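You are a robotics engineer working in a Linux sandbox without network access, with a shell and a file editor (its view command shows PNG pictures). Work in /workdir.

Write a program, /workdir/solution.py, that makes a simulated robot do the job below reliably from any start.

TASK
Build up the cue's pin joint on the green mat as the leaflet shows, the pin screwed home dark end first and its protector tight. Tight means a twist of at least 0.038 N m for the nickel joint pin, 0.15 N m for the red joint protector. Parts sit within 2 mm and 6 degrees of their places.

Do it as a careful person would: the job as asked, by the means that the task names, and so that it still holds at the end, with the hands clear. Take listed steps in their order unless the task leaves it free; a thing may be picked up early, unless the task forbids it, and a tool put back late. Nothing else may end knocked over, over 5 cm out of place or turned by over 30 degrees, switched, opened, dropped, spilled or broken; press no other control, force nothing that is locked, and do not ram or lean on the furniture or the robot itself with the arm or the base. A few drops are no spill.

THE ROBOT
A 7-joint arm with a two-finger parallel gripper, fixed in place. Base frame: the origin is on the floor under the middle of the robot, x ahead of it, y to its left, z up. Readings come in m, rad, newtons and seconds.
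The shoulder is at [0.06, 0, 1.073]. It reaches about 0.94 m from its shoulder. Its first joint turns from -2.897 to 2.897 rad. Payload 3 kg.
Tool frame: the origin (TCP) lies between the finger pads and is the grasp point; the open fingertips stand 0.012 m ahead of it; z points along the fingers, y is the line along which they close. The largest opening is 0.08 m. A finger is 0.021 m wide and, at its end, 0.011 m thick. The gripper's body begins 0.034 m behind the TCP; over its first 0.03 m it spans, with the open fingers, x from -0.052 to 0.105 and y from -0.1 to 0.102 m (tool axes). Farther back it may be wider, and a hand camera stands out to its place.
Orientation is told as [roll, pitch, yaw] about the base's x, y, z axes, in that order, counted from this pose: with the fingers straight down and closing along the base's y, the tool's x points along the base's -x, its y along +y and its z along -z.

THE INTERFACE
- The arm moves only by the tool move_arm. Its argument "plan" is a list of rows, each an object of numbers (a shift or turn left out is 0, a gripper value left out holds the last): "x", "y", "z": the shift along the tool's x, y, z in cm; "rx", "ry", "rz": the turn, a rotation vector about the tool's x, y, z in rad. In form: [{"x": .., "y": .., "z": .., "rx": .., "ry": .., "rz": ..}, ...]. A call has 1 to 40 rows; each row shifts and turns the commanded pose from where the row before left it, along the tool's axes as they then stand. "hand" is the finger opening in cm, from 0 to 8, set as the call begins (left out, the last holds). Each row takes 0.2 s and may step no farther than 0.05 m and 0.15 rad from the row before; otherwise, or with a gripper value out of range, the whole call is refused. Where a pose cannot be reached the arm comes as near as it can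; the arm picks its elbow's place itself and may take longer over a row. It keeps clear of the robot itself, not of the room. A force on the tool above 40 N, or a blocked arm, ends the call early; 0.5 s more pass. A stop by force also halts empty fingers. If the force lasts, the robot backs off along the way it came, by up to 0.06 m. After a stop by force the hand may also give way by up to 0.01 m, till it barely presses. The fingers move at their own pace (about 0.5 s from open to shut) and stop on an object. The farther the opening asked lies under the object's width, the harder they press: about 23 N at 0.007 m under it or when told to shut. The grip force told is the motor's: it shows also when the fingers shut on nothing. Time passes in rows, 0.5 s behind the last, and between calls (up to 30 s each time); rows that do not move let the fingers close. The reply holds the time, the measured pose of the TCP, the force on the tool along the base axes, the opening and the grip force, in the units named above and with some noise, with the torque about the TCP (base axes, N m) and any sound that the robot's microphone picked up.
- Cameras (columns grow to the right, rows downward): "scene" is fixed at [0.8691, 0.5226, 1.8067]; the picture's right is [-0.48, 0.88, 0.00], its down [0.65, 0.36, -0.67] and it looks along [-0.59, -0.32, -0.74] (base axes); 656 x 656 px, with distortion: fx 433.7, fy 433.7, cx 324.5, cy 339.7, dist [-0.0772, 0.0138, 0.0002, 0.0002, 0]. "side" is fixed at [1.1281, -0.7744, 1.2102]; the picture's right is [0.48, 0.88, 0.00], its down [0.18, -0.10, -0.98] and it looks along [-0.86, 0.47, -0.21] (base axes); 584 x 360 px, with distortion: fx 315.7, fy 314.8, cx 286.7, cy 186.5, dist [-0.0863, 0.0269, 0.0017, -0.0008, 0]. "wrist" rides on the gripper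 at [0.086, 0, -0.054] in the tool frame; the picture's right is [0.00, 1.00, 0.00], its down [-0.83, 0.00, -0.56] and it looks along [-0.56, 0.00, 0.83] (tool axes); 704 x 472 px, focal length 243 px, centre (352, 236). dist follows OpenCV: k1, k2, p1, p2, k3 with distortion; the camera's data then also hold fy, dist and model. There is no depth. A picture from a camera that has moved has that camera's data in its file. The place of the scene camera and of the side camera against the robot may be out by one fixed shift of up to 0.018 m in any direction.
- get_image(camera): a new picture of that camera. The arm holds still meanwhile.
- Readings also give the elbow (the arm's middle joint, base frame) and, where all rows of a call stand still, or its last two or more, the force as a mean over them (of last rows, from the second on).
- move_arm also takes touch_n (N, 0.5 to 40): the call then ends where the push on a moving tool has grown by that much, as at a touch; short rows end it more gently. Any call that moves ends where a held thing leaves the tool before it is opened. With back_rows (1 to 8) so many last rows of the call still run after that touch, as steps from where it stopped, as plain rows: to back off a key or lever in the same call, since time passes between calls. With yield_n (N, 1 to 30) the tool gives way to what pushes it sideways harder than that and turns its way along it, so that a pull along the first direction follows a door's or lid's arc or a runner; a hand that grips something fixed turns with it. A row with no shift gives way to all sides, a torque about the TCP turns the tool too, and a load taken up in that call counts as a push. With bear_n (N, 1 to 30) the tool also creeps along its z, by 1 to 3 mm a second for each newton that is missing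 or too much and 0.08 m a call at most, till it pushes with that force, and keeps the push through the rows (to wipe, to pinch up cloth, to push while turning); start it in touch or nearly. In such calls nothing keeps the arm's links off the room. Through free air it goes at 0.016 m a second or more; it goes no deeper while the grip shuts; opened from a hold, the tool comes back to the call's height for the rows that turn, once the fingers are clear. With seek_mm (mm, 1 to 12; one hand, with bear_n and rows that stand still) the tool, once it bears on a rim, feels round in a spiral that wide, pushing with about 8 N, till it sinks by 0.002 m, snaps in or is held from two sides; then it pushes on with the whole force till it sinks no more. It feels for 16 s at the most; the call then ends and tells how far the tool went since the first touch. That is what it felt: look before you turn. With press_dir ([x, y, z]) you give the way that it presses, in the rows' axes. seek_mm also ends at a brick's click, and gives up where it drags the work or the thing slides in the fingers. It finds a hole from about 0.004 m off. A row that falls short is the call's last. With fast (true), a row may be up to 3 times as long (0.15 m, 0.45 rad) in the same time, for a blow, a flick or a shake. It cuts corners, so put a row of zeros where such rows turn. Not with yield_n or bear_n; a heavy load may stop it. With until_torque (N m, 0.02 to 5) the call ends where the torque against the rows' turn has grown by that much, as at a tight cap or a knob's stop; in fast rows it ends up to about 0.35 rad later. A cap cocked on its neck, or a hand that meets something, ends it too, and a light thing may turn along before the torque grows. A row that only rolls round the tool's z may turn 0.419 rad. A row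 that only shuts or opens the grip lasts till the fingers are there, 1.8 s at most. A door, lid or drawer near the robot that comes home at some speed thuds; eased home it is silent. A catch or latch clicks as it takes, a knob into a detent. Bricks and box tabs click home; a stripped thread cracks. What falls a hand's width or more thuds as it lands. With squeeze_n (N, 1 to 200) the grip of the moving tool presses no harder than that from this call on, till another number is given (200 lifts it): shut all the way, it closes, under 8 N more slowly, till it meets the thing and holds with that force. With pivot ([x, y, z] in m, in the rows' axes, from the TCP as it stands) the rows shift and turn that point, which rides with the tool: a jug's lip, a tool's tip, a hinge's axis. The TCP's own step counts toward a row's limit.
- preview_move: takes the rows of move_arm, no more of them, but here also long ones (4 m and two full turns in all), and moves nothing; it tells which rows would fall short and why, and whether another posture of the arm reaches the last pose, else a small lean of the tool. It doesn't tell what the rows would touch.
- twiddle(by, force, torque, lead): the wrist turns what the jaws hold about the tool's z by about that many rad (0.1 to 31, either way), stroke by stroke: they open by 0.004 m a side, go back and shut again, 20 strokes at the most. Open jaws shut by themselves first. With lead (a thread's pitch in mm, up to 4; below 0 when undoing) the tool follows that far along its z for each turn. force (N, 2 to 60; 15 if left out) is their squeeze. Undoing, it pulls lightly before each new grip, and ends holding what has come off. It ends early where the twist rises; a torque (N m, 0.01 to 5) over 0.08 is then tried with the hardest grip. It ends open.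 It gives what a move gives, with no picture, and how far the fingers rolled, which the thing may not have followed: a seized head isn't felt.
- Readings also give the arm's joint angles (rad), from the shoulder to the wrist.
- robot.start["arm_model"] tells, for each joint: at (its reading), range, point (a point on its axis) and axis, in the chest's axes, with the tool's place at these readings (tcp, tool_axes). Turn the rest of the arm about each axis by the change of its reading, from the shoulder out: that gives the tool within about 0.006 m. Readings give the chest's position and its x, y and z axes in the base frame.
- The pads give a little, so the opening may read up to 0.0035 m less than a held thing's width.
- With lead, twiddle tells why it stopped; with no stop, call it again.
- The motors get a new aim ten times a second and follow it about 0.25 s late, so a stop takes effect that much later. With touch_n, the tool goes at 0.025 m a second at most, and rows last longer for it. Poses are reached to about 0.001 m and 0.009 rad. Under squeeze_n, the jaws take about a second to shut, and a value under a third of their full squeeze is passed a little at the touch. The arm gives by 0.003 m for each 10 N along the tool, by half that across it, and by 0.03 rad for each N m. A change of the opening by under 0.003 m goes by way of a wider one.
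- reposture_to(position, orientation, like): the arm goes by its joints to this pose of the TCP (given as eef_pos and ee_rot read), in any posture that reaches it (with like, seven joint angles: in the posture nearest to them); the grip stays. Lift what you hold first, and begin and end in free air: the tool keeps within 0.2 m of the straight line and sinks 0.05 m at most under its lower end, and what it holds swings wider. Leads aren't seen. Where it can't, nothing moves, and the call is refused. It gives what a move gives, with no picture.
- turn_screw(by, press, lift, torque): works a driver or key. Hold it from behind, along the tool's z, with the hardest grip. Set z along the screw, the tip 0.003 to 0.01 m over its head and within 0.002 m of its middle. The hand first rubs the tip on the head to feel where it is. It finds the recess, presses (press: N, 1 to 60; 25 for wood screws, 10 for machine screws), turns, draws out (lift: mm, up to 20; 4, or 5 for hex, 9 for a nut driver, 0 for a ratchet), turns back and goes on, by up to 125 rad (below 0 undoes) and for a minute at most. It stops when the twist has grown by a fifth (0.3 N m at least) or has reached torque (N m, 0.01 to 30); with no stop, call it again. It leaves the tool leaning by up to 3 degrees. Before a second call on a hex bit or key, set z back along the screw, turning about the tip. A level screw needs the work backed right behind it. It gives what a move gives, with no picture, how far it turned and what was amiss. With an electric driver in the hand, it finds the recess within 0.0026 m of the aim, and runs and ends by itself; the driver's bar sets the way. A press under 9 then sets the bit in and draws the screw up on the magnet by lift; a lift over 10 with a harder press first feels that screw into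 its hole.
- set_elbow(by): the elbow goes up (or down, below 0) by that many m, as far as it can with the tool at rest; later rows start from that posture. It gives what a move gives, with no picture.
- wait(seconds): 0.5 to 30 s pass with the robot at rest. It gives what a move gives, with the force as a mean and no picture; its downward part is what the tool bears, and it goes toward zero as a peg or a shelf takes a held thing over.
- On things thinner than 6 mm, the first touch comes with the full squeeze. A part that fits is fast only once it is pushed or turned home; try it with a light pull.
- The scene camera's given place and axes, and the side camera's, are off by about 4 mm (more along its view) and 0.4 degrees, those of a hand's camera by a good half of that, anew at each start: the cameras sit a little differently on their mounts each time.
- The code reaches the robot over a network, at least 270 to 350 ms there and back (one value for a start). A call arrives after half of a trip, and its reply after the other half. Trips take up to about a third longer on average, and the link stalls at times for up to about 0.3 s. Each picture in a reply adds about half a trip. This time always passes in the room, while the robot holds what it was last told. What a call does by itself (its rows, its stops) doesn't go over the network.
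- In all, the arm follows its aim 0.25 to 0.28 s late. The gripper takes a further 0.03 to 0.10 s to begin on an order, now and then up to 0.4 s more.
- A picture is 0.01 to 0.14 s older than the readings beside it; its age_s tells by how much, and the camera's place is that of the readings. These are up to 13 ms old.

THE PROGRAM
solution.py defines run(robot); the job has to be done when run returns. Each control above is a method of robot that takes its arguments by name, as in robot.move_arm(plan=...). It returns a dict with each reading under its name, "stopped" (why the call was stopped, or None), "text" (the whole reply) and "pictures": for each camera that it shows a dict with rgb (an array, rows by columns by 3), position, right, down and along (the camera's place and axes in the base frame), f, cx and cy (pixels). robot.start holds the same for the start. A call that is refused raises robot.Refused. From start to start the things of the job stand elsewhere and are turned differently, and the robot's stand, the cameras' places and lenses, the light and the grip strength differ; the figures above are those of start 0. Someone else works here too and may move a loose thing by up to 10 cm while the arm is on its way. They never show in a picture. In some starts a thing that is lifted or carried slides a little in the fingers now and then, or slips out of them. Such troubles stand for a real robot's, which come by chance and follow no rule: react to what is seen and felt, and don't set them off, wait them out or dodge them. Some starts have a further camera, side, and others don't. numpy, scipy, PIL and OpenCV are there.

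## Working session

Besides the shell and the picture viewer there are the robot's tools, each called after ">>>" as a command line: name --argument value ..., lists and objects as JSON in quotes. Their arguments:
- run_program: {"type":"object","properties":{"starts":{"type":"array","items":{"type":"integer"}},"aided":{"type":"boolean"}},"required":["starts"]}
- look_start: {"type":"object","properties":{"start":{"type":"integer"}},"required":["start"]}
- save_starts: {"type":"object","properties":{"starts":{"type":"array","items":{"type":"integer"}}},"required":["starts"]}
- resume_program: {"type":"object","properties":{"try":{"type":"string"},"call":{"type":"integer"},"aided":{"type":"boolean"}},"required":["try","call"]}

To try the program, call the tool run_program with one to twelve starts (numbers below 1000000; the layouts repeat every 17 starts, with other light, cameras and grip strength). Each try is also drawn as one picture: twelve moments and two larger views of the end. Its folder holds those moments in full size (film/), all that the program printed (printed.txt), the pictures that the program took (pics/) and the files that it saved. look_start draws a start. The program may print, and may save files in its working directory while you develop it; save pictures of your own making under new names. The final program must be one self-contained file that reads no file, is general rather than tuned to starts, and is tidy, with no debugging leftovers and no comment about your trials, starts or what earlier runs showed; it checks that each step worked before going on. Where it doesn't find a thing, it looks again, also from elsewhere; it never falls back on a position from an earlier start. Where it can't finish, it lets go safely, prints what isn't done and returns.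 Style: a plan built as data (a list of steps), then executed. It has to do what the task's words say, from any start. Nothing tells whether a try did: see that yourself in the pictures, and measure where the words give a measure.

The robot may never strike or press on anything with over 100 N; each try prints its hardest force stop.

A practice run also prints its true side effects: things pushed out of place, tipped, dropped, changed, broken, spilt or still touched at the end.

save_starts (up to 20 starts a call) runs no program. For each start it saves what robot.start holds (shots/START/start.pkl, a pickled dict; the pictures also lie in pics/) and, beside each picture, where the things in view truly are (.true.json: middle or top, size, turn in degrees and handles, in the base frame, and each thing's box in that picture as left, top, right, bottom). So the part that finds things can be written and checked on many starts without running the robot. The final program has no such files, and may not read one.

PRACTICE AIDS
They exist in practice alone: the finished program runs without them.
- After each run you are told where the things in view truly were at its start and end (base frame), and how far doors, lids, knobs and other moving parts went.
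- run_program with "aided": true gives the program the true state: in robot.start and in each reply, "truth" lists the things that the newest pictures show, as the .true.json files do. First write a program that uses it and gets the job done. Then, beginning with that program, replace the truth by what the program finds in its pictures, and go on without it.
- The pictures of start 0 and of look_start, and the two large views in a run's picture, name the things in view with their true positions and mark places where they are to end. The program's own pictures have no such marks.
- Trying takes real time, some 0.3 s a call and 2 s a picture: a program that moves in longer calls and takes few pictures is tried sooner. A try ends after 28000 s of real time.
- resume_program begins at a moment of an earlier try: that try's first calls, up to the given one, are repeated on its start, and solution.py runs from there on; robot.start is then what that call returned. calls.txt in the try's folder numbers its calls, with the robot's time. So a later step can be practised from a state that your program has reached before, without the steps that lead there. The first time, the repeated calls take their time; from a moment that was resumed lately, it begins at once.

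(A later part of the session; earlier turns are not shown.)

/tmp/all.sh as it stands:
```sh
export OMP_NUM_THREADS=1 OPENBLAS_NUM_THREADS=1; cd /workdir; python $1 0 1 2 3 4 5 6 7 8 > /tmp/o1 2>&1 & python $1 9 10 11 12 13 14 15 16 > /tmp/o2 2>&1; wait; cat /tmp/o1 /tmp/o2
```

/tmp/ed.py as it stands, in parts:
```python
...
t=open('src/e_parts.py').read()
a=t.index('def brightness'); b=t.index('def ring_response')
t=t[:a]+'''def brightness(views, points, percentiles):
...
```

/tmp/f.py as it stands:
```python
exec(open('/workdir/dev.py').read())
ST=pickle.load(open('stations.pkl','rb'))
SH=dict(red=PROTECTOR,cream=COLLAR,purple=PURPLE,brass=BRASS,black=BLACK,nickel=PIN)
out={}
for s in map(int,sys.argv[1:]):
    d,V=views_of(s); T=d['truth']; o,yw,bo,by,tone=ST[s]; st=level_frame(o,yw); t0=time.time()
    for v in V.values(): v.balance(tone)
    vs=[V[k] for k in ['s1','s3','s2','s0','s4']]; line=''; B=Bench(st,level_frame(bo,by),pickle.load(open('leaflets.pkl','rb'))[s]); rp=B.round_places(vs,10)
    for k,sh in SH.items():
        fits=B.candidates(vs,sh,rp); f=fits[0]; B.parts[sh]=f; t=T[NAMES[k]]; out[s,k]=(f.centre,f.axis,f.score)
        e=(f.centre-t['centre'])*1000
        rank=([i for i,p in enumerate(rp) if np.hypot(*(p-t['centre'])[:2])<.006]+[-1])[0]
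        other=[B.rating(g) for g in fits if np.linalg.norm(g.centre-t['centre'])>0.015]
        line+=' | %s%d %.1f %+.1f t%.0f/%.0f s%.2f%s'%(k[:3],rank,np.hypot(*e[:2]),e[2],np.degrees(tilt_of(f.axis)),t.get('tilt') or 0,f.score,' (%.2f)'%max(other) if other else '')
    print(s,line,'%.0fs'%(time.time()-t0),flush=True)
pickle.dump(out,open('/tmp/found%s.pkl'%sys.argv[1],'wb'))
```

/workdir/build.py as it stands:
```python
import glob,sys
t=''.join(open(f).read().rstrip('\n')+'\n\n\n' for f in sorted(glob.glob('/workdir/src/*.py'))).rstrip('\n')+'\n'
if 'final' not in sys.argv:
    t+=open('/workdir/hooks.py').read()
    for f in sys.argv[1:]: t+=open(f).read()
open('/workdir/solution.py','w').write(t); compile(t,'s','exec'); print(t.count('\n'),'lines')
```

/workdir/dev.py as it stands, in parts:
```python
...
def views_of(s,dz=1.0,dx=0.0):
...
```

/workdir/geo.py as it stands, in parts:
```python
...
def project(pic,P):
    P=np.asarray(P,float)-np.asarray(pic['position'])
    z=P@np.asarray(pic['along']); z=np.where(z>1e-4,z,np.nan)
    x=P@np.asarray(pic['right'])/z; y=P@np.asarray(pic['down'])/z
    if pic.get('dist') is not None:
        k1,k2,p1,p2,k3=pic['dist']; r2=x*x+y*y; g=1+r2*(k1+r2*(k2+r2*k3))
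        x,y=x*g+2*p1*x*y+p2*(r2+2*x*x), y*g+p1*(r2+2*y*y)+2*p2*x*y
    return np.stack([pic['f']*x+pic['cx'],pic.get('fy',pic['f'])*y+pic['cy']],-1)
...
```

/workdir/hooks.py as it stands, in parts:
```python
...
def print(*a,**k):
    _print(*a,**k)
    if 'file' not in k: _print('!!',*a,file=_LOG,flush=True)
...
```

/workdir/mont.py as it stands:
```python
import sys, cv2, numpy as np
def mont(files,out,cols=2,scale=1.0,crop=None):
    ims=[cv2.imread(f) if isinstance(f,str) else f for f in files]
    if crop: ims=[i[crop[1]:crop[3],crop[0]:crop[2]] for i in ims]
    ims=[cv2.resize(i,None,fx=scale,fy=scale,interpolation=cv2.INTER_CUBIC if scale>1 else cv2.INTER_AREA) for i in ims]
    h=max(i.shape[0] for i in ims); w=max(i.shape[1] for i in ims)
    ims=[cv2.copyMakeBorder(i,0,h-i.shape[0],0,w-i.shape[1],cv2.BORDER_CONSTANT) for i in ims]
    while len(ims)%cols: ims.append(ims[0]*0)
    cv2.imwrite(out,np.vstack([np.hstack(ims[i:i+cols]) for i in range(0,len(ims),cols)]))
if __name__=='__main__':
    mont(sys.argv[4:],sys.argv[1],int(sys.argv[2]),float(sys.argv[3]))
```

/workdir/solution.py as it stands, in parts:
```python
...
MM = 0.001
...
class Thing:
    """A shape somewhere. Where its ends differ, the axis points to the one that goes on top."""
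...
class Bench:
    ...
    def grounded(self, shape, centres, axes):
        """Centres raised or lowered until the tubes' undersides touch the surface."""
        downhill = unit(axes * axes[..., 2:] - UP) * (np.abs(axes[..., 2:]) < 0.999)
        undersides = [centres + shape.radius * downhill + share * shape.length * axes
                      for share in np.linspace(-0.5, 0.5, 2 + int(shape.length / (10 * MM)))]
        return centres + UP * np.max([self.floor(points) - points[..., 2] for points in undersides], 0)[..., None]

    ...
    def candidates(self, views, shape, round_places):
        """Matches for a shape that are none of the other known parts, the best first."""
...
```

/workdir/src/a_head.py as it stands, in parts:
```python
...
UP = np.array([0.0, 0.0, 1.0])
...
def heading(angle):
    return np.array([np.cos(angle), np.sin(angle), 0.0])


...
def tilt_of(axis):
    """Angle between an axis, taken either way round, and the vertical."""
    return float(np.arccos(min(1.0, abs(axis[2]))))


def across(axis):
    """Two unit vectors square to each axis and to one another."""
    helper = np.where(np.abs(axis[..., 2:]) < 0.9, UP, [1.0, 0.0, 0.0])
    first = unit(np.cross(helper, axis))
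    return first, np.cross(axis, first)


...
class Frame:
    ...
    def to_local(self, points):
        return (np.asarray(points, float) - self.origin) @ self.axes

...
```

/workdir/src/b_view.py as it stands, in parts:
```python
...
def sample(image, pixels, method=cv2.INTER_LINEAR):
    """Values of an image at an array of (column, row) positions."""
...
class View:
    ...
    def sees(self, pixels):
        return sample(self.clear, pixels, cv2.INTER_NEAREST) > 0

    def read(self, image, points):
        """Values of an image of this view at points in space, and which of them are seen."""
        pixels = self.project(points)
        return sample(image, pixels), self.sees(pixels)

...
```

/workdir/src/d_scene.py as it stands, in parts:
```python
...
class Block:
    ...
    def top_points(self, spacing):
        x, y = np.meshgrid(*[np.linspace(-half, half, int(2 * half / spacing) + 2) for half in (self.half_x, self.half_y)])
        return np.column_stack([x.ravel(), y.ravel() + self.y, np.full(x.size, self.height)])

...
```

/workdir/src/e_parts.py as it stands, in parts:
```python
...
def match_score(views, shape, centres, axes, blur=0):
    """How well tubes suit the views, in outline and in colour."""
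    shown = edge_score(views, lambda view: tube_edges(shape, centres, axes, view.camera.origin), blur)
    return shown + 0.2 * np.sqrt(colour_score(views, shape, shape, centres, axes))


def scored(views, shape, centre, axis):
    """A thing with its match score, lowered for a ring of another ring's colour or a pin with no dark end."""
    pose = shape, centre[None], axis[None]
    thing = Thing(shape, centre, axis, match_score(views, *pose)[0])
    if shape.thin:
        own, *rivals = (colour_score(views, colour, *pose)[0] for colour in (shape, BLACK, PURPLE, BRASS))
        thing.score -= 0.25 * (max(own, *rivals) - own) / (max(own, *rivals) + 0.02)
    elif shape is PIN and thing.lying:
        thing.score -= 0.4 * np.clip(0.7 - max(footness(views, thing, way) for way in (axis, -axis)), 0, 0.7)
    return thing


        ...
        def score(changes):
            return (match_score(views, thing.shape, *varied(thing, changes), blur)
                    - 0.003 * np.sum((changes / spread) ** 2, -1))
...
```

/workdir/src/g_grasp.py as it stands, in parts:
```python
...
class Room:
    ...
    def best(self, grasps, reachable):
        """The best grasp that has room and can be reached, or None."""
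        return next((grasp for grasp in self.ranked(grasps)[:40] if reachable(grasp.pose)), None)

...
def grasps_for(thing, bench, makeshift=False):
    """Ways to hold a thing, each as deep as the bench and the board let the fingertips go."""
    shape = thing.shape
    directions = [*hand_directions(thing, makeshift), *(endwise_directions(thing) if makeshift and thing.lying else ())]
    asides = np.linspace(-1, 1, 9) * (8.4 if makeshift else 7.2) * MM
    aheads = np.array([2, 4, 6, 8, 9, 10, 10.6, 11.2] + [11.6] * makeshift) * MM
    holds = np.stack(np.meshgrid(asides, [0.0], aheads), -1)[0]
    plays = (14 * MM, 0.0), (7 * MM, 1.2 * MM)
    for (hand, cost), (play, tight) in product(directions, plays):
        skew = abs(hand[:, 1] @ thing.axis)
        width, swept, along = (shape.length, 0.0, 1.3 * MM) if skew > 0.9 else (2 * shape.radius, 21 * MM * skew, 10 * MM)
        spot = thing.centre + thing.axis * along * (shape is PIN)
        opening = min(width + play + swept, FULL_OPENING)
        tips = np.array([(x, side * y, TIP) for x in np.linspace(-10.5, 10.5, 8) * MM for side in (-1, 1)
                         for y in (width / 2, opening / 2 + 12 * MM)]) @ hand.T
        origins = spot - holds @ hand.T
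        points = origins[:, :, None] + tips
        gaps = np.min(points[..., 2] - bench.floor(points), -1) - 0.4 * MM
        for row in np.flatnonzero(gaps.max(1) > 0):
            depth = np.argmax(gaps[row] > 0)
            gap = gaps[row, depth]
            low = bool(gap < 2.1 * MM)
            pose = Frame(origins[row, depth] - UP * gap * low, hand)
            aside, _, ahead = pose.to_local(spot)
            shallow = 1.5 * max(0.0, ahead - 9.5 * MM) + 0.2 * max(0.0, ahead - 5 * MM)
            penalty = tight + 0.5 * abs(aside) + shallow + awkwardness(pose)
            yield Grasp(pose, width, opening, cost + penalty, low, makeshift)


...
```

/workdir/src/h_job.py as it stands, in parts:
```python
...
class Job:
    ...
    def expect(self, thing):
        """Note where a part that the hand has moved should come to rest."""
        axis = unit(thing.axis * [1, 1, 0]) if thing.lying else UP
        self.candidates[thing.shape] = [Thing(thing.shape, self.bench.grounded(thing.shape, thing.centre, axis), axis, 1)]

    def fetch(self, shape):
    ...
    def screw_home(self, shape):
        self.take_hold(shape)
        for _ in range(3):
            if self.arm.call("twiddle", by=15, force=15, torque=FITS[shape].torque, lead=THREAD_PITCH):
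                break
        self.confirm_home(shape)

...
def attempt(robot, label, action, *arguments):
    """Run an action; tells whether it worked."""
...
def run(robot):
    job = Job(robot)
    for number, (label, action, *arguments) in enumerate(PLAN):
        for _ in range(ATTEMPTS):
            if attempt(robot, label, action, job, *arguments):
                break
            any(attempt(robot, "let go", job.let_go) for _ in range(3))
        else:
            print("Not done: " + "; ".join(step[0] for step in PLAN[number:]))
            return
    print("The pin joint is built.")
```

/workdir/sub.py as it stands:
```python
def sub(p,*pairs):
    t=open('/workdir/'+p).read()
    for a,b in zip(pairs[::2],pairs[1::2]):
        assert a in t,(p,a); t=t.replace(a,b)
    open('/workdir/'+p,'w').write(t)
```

```bash
cd /workdir && python - <<'E'
from sub import sub
sub('src/e_parts.py','''    """A thing with its match score, lowered for a ring of another ring's colour or a pin with no dark end."""
''','''    """A thing with its match score.

    The score is lowered for a ring of another ring's colour, for a leaning ring that fits
    as well beside its place (it is then only a straight edge) and for a pin with no dark end.
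    """
''','''        thing.score -= 0.25 * (max(own, *rivals) - own) / (max(own, *rivals) + 0.02)
''','''        thing.score -= 0.25 * (max(own, *rivals) - own) / (max(own, *rivals) + 0.02)
        if tilt_of(axis) > 0.3:
            beside = centre + np.outer((-1.3, 1.3), across(axis)[0]) * shape.radius
            thing.score -= 1.5 * max(0.0, match_score(views, shape, beside, np.array([axis, axis])).mean() - 0.27)
''')
E
timeout 570 bash /tmp/all.sh /tmp/f.py | sed 's/| red.*| pur/| pur/' | cut -c1-250
```

```text
0  | pur2 0.9 -0.4 t0/0 s0.73 (0.49) | bra1 1.0 -0.4 t0/0 s0.81 (0.43) | bla0 0.7 -0.4 t0/0 s0.81 (0.33) | nic8 0.8 -1.4 t0/0 s0.52 43s
1  | pur0 0.2 -0.5 t0/0 s0.70 (0.20) | bra2 0.8 +2.1 t28/28 s0.66 | bla4 1.7 -0.5 t0/0 s0.59 (0.31) | nic9 0.2 -1.5 t0/0 s0.48 22s
2  | pur2 0.7 -0.5 t0/0 s0.70 (0.43) | bra0 0.6 -0.5 t0/0 s0.82 | bla1 0.2 -0.5 t0/0 s0.69 (0.30) | nic-1 0.8 -1.5 t0/0 s0.53 24s
3  | pur1 1.3 -0.3 t0/0 s0.63 (0.36) | bra0 0.6 -0.3 t0/0 s0.74 (0.28) | bla2 0.2 -1.1 t27/27 s0.66 | nic4 0.7 -1.3 t0/0 s0.47 23s
4  | pur6 1.3 +0.9 t39/40 s0.54 | bra2 1.4 -0.5 t0/0 s0.38 (0.31) | bla0 0.3 -0.5 t0/0 s0.67 (0.42) | nic5 1.7 -1.5 t0/0 s0.47 21s
5  | pur2 0.4 -0.4 t0/0 s0.70 (0.40) | bra0 0.2 -0.4 t0/0 s0.81 (0.31) | bla1 1.0 -0.4 t0/0 s0.57 (0.32) | nic6 0.6 -1.4 t0/0 s0.52 23s
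6  | pur1 0.4 -0.3 t0/0 s0.74 (0.37) | bra9 1.3 -0.3 t0/0 s0.58 (0.35) | bla0 0.1 -0.3 t0/0 s0.68 (0.34) | nic8 0.3 -1.3 t0/0 s0.53 25s
7  | pur2 0.2 +0.0 t0/0 s0.67 (0.34) | bra0 0.6 +0.0 t0/0 s0.75 (0.18) | bla5 0.4 +1.1 t30/28 s0.56 | nic8 0.7 -1.0 t0/0 s0.49 21s
8  | pur2 0.4 -0.6 t0/0 s0.78 (0.20) | bra0 0.4 -0.6 t0/0 s0.74 (0.35) | bla1 0.9 -0.6 t0/0 s0.72 (0.32) | nic-1 1.2 -1.6 t0/0 s0.54 26s
9  | pur2 0.5 +0.4 t0/0 s0.73 (0.44) | bra0 0.2 +0.4 t0/0 s0.83 (0.30) | bla1 0.8 +0.4 t0/0 s0.67 (0.28) | nic-1 2.2 -0.6 t0/0 s0.49 43s
10  | pur1 0.9 -0.6 t0/0 s0.72 (0.18) | bra2 0.9 -0.6 t0/0 s0.73 (0.28) | bla0 0.3 -0.6 t0/0 s0.63 (0.31) | nic-1 0.3 -1.6 t0/0 s0.48 23s
11  | pur2 0.6 +0.0 t0/0 s0.70 (0.45) | bra0 0.7 +0.0 t0/0 s0.85 (0.34) | bla1 0.5 +0.0 t0/0 s0.72 (0.32) | nic9 0.6 -1.0 t0/0 s0.48 23s
12  | pur2 1.1 -0.5 t0/0 s0.70 (0.40) | bra0 0.0 -0.5 t0/0 s0.84 (0.39) | bla1 1.0 -0.5 t0/0 s0.77 (0.35) | nic7 0.6 -1.5 t0/0 s0.54 24s
13  | pur4 1.2 +0.1 t0/0 s0.69 (0.12) | bra1 1.0 +0.1 t0/0 s0.58 (0.36) | bla0 1.1 +0.1 t0/0 s0.75 (0.33) | nic-1 0.9 -0.9 t0/0 s0.53 22s
14  | pur1 0.5 -0.2 t0/0 s0.72 (0.46) | bra2 0.5 +0.8 t45/45 s0.69 | bla0 0.9 -0.2 t0/0 s0.79 (0.35) | nic9 0.3 -1.2 t0/0 s0.56 21s
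15  | pur7 0.2 +1.1 t32/32 s0.63 | bra1 0.1 -0.0 t0/0 s0.63 | bla0 0.5 -0.0 t0/0 s0.77 (0.30) | nic9 0.6 -1.0 t0/0 s0.52 21s
16  | pur1 0.7 -0.3 t0/0 s0.70 (0.43) | bra0 0.7 -0.3 t0/0 s0.81 | bla3 0.3 -0.3 t0/0 s0.70 (0.32) | nic-1 0.6 -1.3 t0/0 s0.53 23s
```

```bash
cd /workdir && cat > /tmp/t5.py <<'E'
exec(open('/workdir/dev.py').read())
ims=[]
for s in range(17):
    d,V=views_of(s); T=d['truth']; t=T['pin joint leaflet']; c=np.array(t['centre']); best=None
    yaw=np.radians(t['yaw']); 
    if s==0: print(t)
    u=heading(yaw); up=np.cos(0.63)*UP+np.sin(0.63)*heading(yaw+np.pi/2)
    g=c+np.linspace(-0.13,0.13,260)[None,:,None]*u+np.linspace(0.17,-0.17,300)[:,None,None]*up
    for k,v in V.items():
        px=v.project(g); ok=(v.sees(px)&(v.camera.to_local(g)[...,2]>0.02)).mean()
        if best is None or ok>best[0]: best=ok,k,sample(v.rgb,px)
    im=np.clip(best[2],0,255).astype(np.uint8)[...,::-1].copy(); cv2.putText(im,str(s),(4,20),0,.7,(0,0,255),2); ims.append(im)
ims.append(0*ims[0]); cv2.imwrite('v/a.png',np.vstack([np.hstack(ims[i:i+6]) for i in (0,6,12)]))
E
python /tmp/t5.py
```

```text
{'name': 'pin joint leaflet', 'centre': [0.247, 0.857, 0.873], 'size': [0.42, 0.193, 0.265], 'yaw': 7.0, 'tilt': 0, 'foot_top_z': [0.74, 1.005]}
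```

View /workdir/v/a.png

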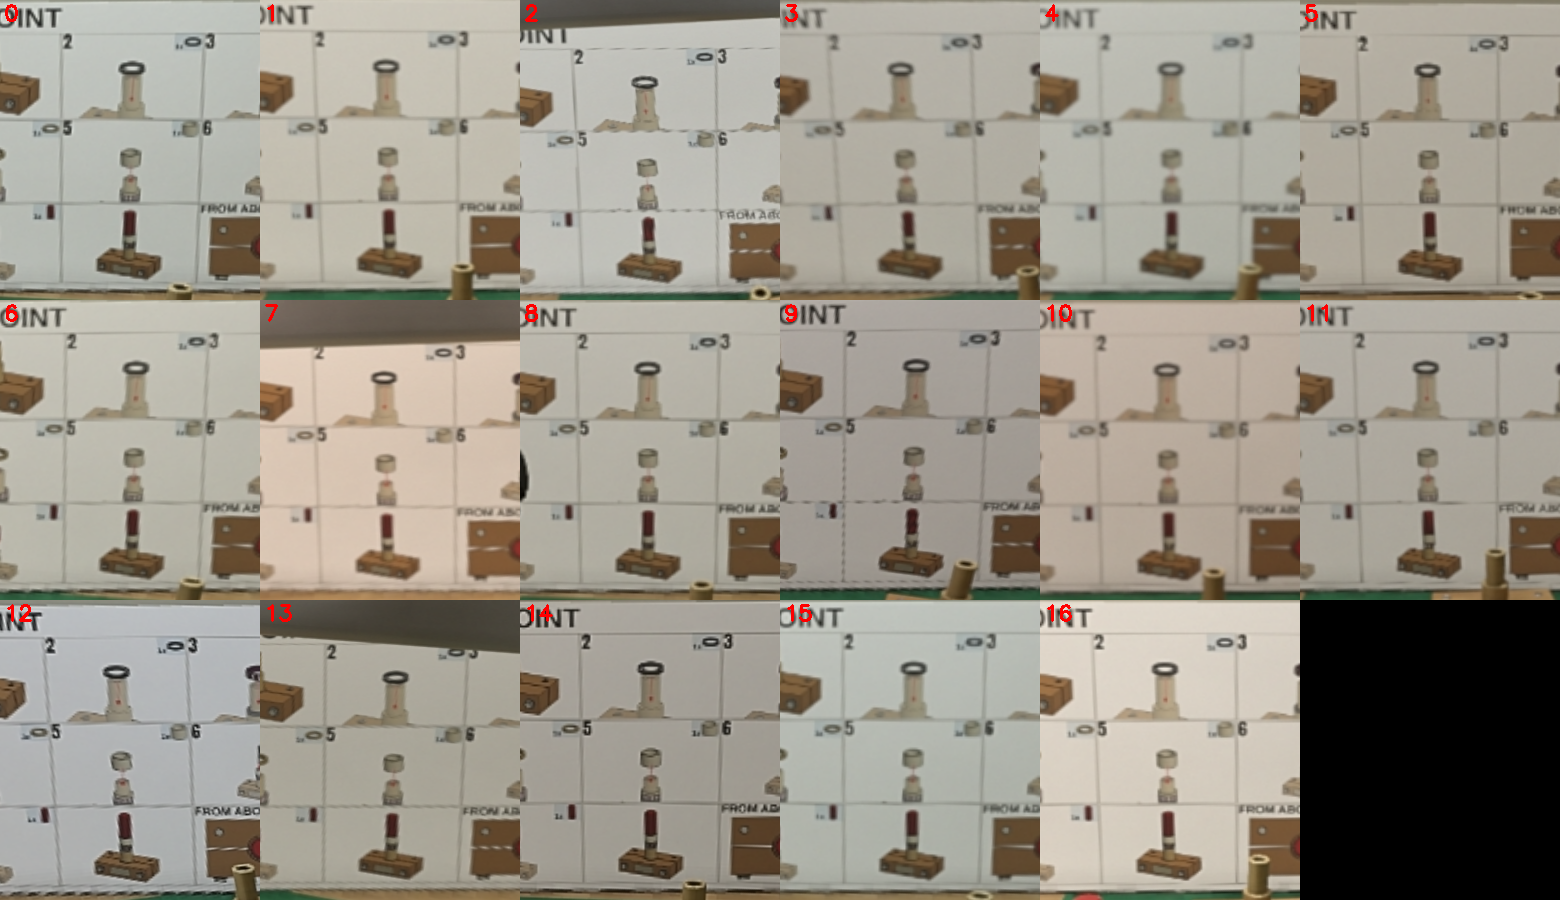

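```bash
cd /workdir && python - <<'E'
from sub import sub
sub('src/d_scene.py','''        x, y = np.meshgrid(*[np.linspace(-half, half, int(2 * half / spacing) + 2) for half in (self.half_x, self.half_y)])
''','''        lines = [np.linspace(-half, half, int(2 * half / spacing) + 2) for half in (self.half_x, self.half_y)]
        x, y = np.meshgrid(*lines)
''')
sub('src/g_grasp.py','''        width, swept, along = (shape.length, 0.0, 1.3 * MM) if skew > 0.9 else (2 * shape.radius, 21 * MM * skew, 10 * MM)
''','''        width, swept, along = 2 * shape.radius, 21 * MM * skew, 10 * MM
        if skew > 0.9:
            width, swept, along = shape.length, 0.0, 1.3 * MM
''')
sub('src/h_job.py','''        self.candidates[thing.shape] = [Thing(thing.shape, self.bench.grounded(thing.shape, thing.centre, axis), axis, 1)]
''','''        centre = self.bench.grounded(thing.shape, thing.centre, axis)
        self.candidates[thing.shape] = [Thing(thing.shape, centre, axis, score=1.0)]
''','''            any(attempt(robot, "let go", job.let_go) for _ in range(3))
''','''            for _ in range(3):
                if attempt(robot, "let go", job.let_go):
                    break
''')
E
python build.py final; awk 'length>120{print FILENAME": "FNR": "length}' solution.py; python -m pyflakes solution.py 2>&1 | head; python - <<'E'
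import ast,re,collections
t=open('/workdir/solution.py').read(); tree=ast.parse(t)
names=set()
for n in ast.walk(tree):
    if isinstance(n,(ast.FunctionDef,ast.ClassDef)): names.add(n.name)
    if isinstance(n,ast.Name) and isinstance(n.ctx,ast.Store): names.add(n.id)
    if isinstance(n,ast.Attribute) and isinstance(n.ctx,ast.Store): names.add(n.attr)
    if isinstance(n,ast.arg): names.add(n.arg)
print([n for n in names if len(re.findall(r'\b%s\b'%n,t))<2])
print([l for l in t.split('\n') if '#' in l and not l.strip().startswith('# ---')])
E
```

```text
1765 lines
python3.13: No module named pyflakes
['run']
['# Geometry', '# Pictures', '# Round things', '# What the hand camera makes out of a part in the fingers, from its foot up.', '# The work place. Its frame lies on the bench under the cue, y away from the robot.', '# Finding the parts', '# The arm, its hand and its camera', '# Choosing hand poses', '# The job', '# The least change of tone that shows a tube on the cue, and the least score of a screwed part standing there.', "# Camera places (x, y, height) and yaws in the station's frame, counted from its y axis.", "# Offsets, along and across the camera's view, at which a part is offered to the cue, in rounds."]
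```

```bash
cd /workdir && for r in runs/040_* runs/037_*; do echo -n "${r#runs/} "; grep "until_torque" $r/log.txt | sed -E 's/.*until_torque=([0-9.]+).* M (\S+) .* g ([0-9]+) ?(stopped in row ([0-9]+))?.*/[\1 g\3 M\2 r\5]/' | tr '\n' ' '; echo; done; grep -h twiddle runs/040_start102/log.txt | cut -c1-330
```

```text
040_start102 [0.06 g35 M0.07 r3] [0.09 g35 M0.05 r] [0.09 g35 M0.09 r] [0.21 g35 M0.04 r22] [0.315 g35 M0.30 r] [0.315 g35 M0.39 r] 
040_start105 [0.06 g34 M0.00 r4] [0.09 g33 M0.08 r25] [0.09 g33 M0.08 r] [0.21 g33 M0.05 r25] [0.315 g33 M0.06 r31] [0.315 g33 M0.05 r7] 
040_start106 [0.06 g38 M0.05 r4] [0.09 g39 M0.08 r] [0.09 g39 M0.09 r] [0.21 g39 M-0.03 r20] [0.315 g39 M0.05 r5] [0.315 g39 M0.04 r30] 
040_start107 [0.06 g27 M0.08 r5] [0.09 g27 M0.04 r] [0.09 g27 M0.06 r] [0.21 g27 M0.09 r8] [0.315 g27 M0.04 r40] [0.315 g27 M0.04 r5] 
040_start110 [0.06 g38 M0.00 r21] [0.09 g38 M-0.01 r4] [0.09 g38 M-0.01 r3] [0.21 g38 M0.06 r18] [0.315 g38 M0.06 r23] [0.315 g38 M0.06 r4] 
040_start115 [0.06 g35 M0.00 r15] [0.09 g35 M0.00 r] [0.09 g35 M0.00 r15] [0.21 g35 M-0.01 r14] [0.315 g35 M0.04 r22] [0.315 g35 M0.08 r4] 
040_start116 [0.06 g40 M0.07 r4] [0.09 g40 M0.09 r] [0.09 g40 M0.11 r] [0.21 g40 M-0.04 r16] [0.315 g40 M0.07 r21] [0.315 g39 M0.06 r4] 
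040_start117 [0.06 g31 M0.05 r3] [0.09 g31 M0.09 r] [0.09 g31 M0.08 r] [0.21 g31 M0.07 r17] [0.315 g31 M0.07 r16] [0.315 g31 M0.06 r4] 
037_start48 [0.06 g23 M-0.01 r3] [0.06 g24 M-0.05 r4] [0.06 g23 M0.03 r4] [0.21 g24 M0.05 r19] [0.21 g24 M0.02 r4] [0.21 g24 M0.04 r4] 
037_start85 [0.06 g43 M-0.02 r4] [0.06 g43 M0.01 r4] [0.06 g43 M0.03 r3] [0.21 g43 M0.06 r14] [0.21 g44 M0.02 r4] [0.21 g44 M0.06 r4] 
037_start86 [0.06 g21 M0.06 r4] [0.06 g20 M0.06 r] [0.06 g22 M0.07 r] [0.21 g21 M0.04 r14] [0.21 g22 M0.04 r4] [0.21 g21 M0.07 r4] 
037_start88 [0.06 g23 M0.05 r3] [0.06 g23 M0.06 r] [0.06 g24 M0.11 r] [0.21 g23 M-0.03 r17] [0.21 g22 M0.07 r4] [0.21 g23 M0.08 r4] 
037_start90 [0.06 g44 M0.08 r3] [0.06 g44 M0.05 r] [0.06 g44 M0.08 r] [0.21 g44 M0.00 r10] [0.21 g44 M0.03 r5] [0.21 g44 M0.06 r4] 
037_start93 [0.06 g27 M0.04 r19] [0.06 g27 M0.01 r6] [0.06 g27 M0.09 r3] [0.21 g27 M0.05 r18] [0.21 g27 M0.04 r4] [0.21 g27 M0.05 r5] 
    #178 twiddle by=15 force=15 torque=0.06 lead=2.54 t518 p 289.7 603.0 853.4 r 0.00 -0.01 -0.44 F -0.1 -0.1 0.2 M -0.01 w 16.7 g 0 fingers rolled: 14.992 | strokes: 8
    #179 twiddle by=15 force=15 torque=0.06 lead=2.54 t586 p 290.1 602.3 849.0 r -0.00 0.01 2.00 F -0.1 -0.1 -0.1 M 0.01 w 16.7 g 0 fingers rolled: 10.036 | strokes: 10 | stopped: the twist at the wrist rose to the torque asked for
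    #256 twiddle by=15 force=15 torque=0.21 lead=2.54 t843 p 289.4 603.4 853.7 r 0.00 0.01 -0.46 F -0.1 -0.1 -0.0 M 0.02 w 34.8 g 0 fingers rolled: 14.992 | strokes: 6
    #257 twiddle by=15 force=15 torque=0.21 lead=2.54 t898 p 290.4 603.1 849.9 r 0.00 0.00 1.57 F 0.3 0.1 -0.0 M 0.01 w 34.2 g 0 fingers rolled: 10.437 | strokes: 6 | stopped: the twist at the wrist rose to the torque asked for
```

```bash
cd /workdir && cp solution.py /tmp/final_v1.py; tail -5 solution.py
```

```text
                    break
        else:
            print("Not done: " + "; ".join(step[0] for step in PLAN[number:]))
            return
    print("The pin joint is built.")
```

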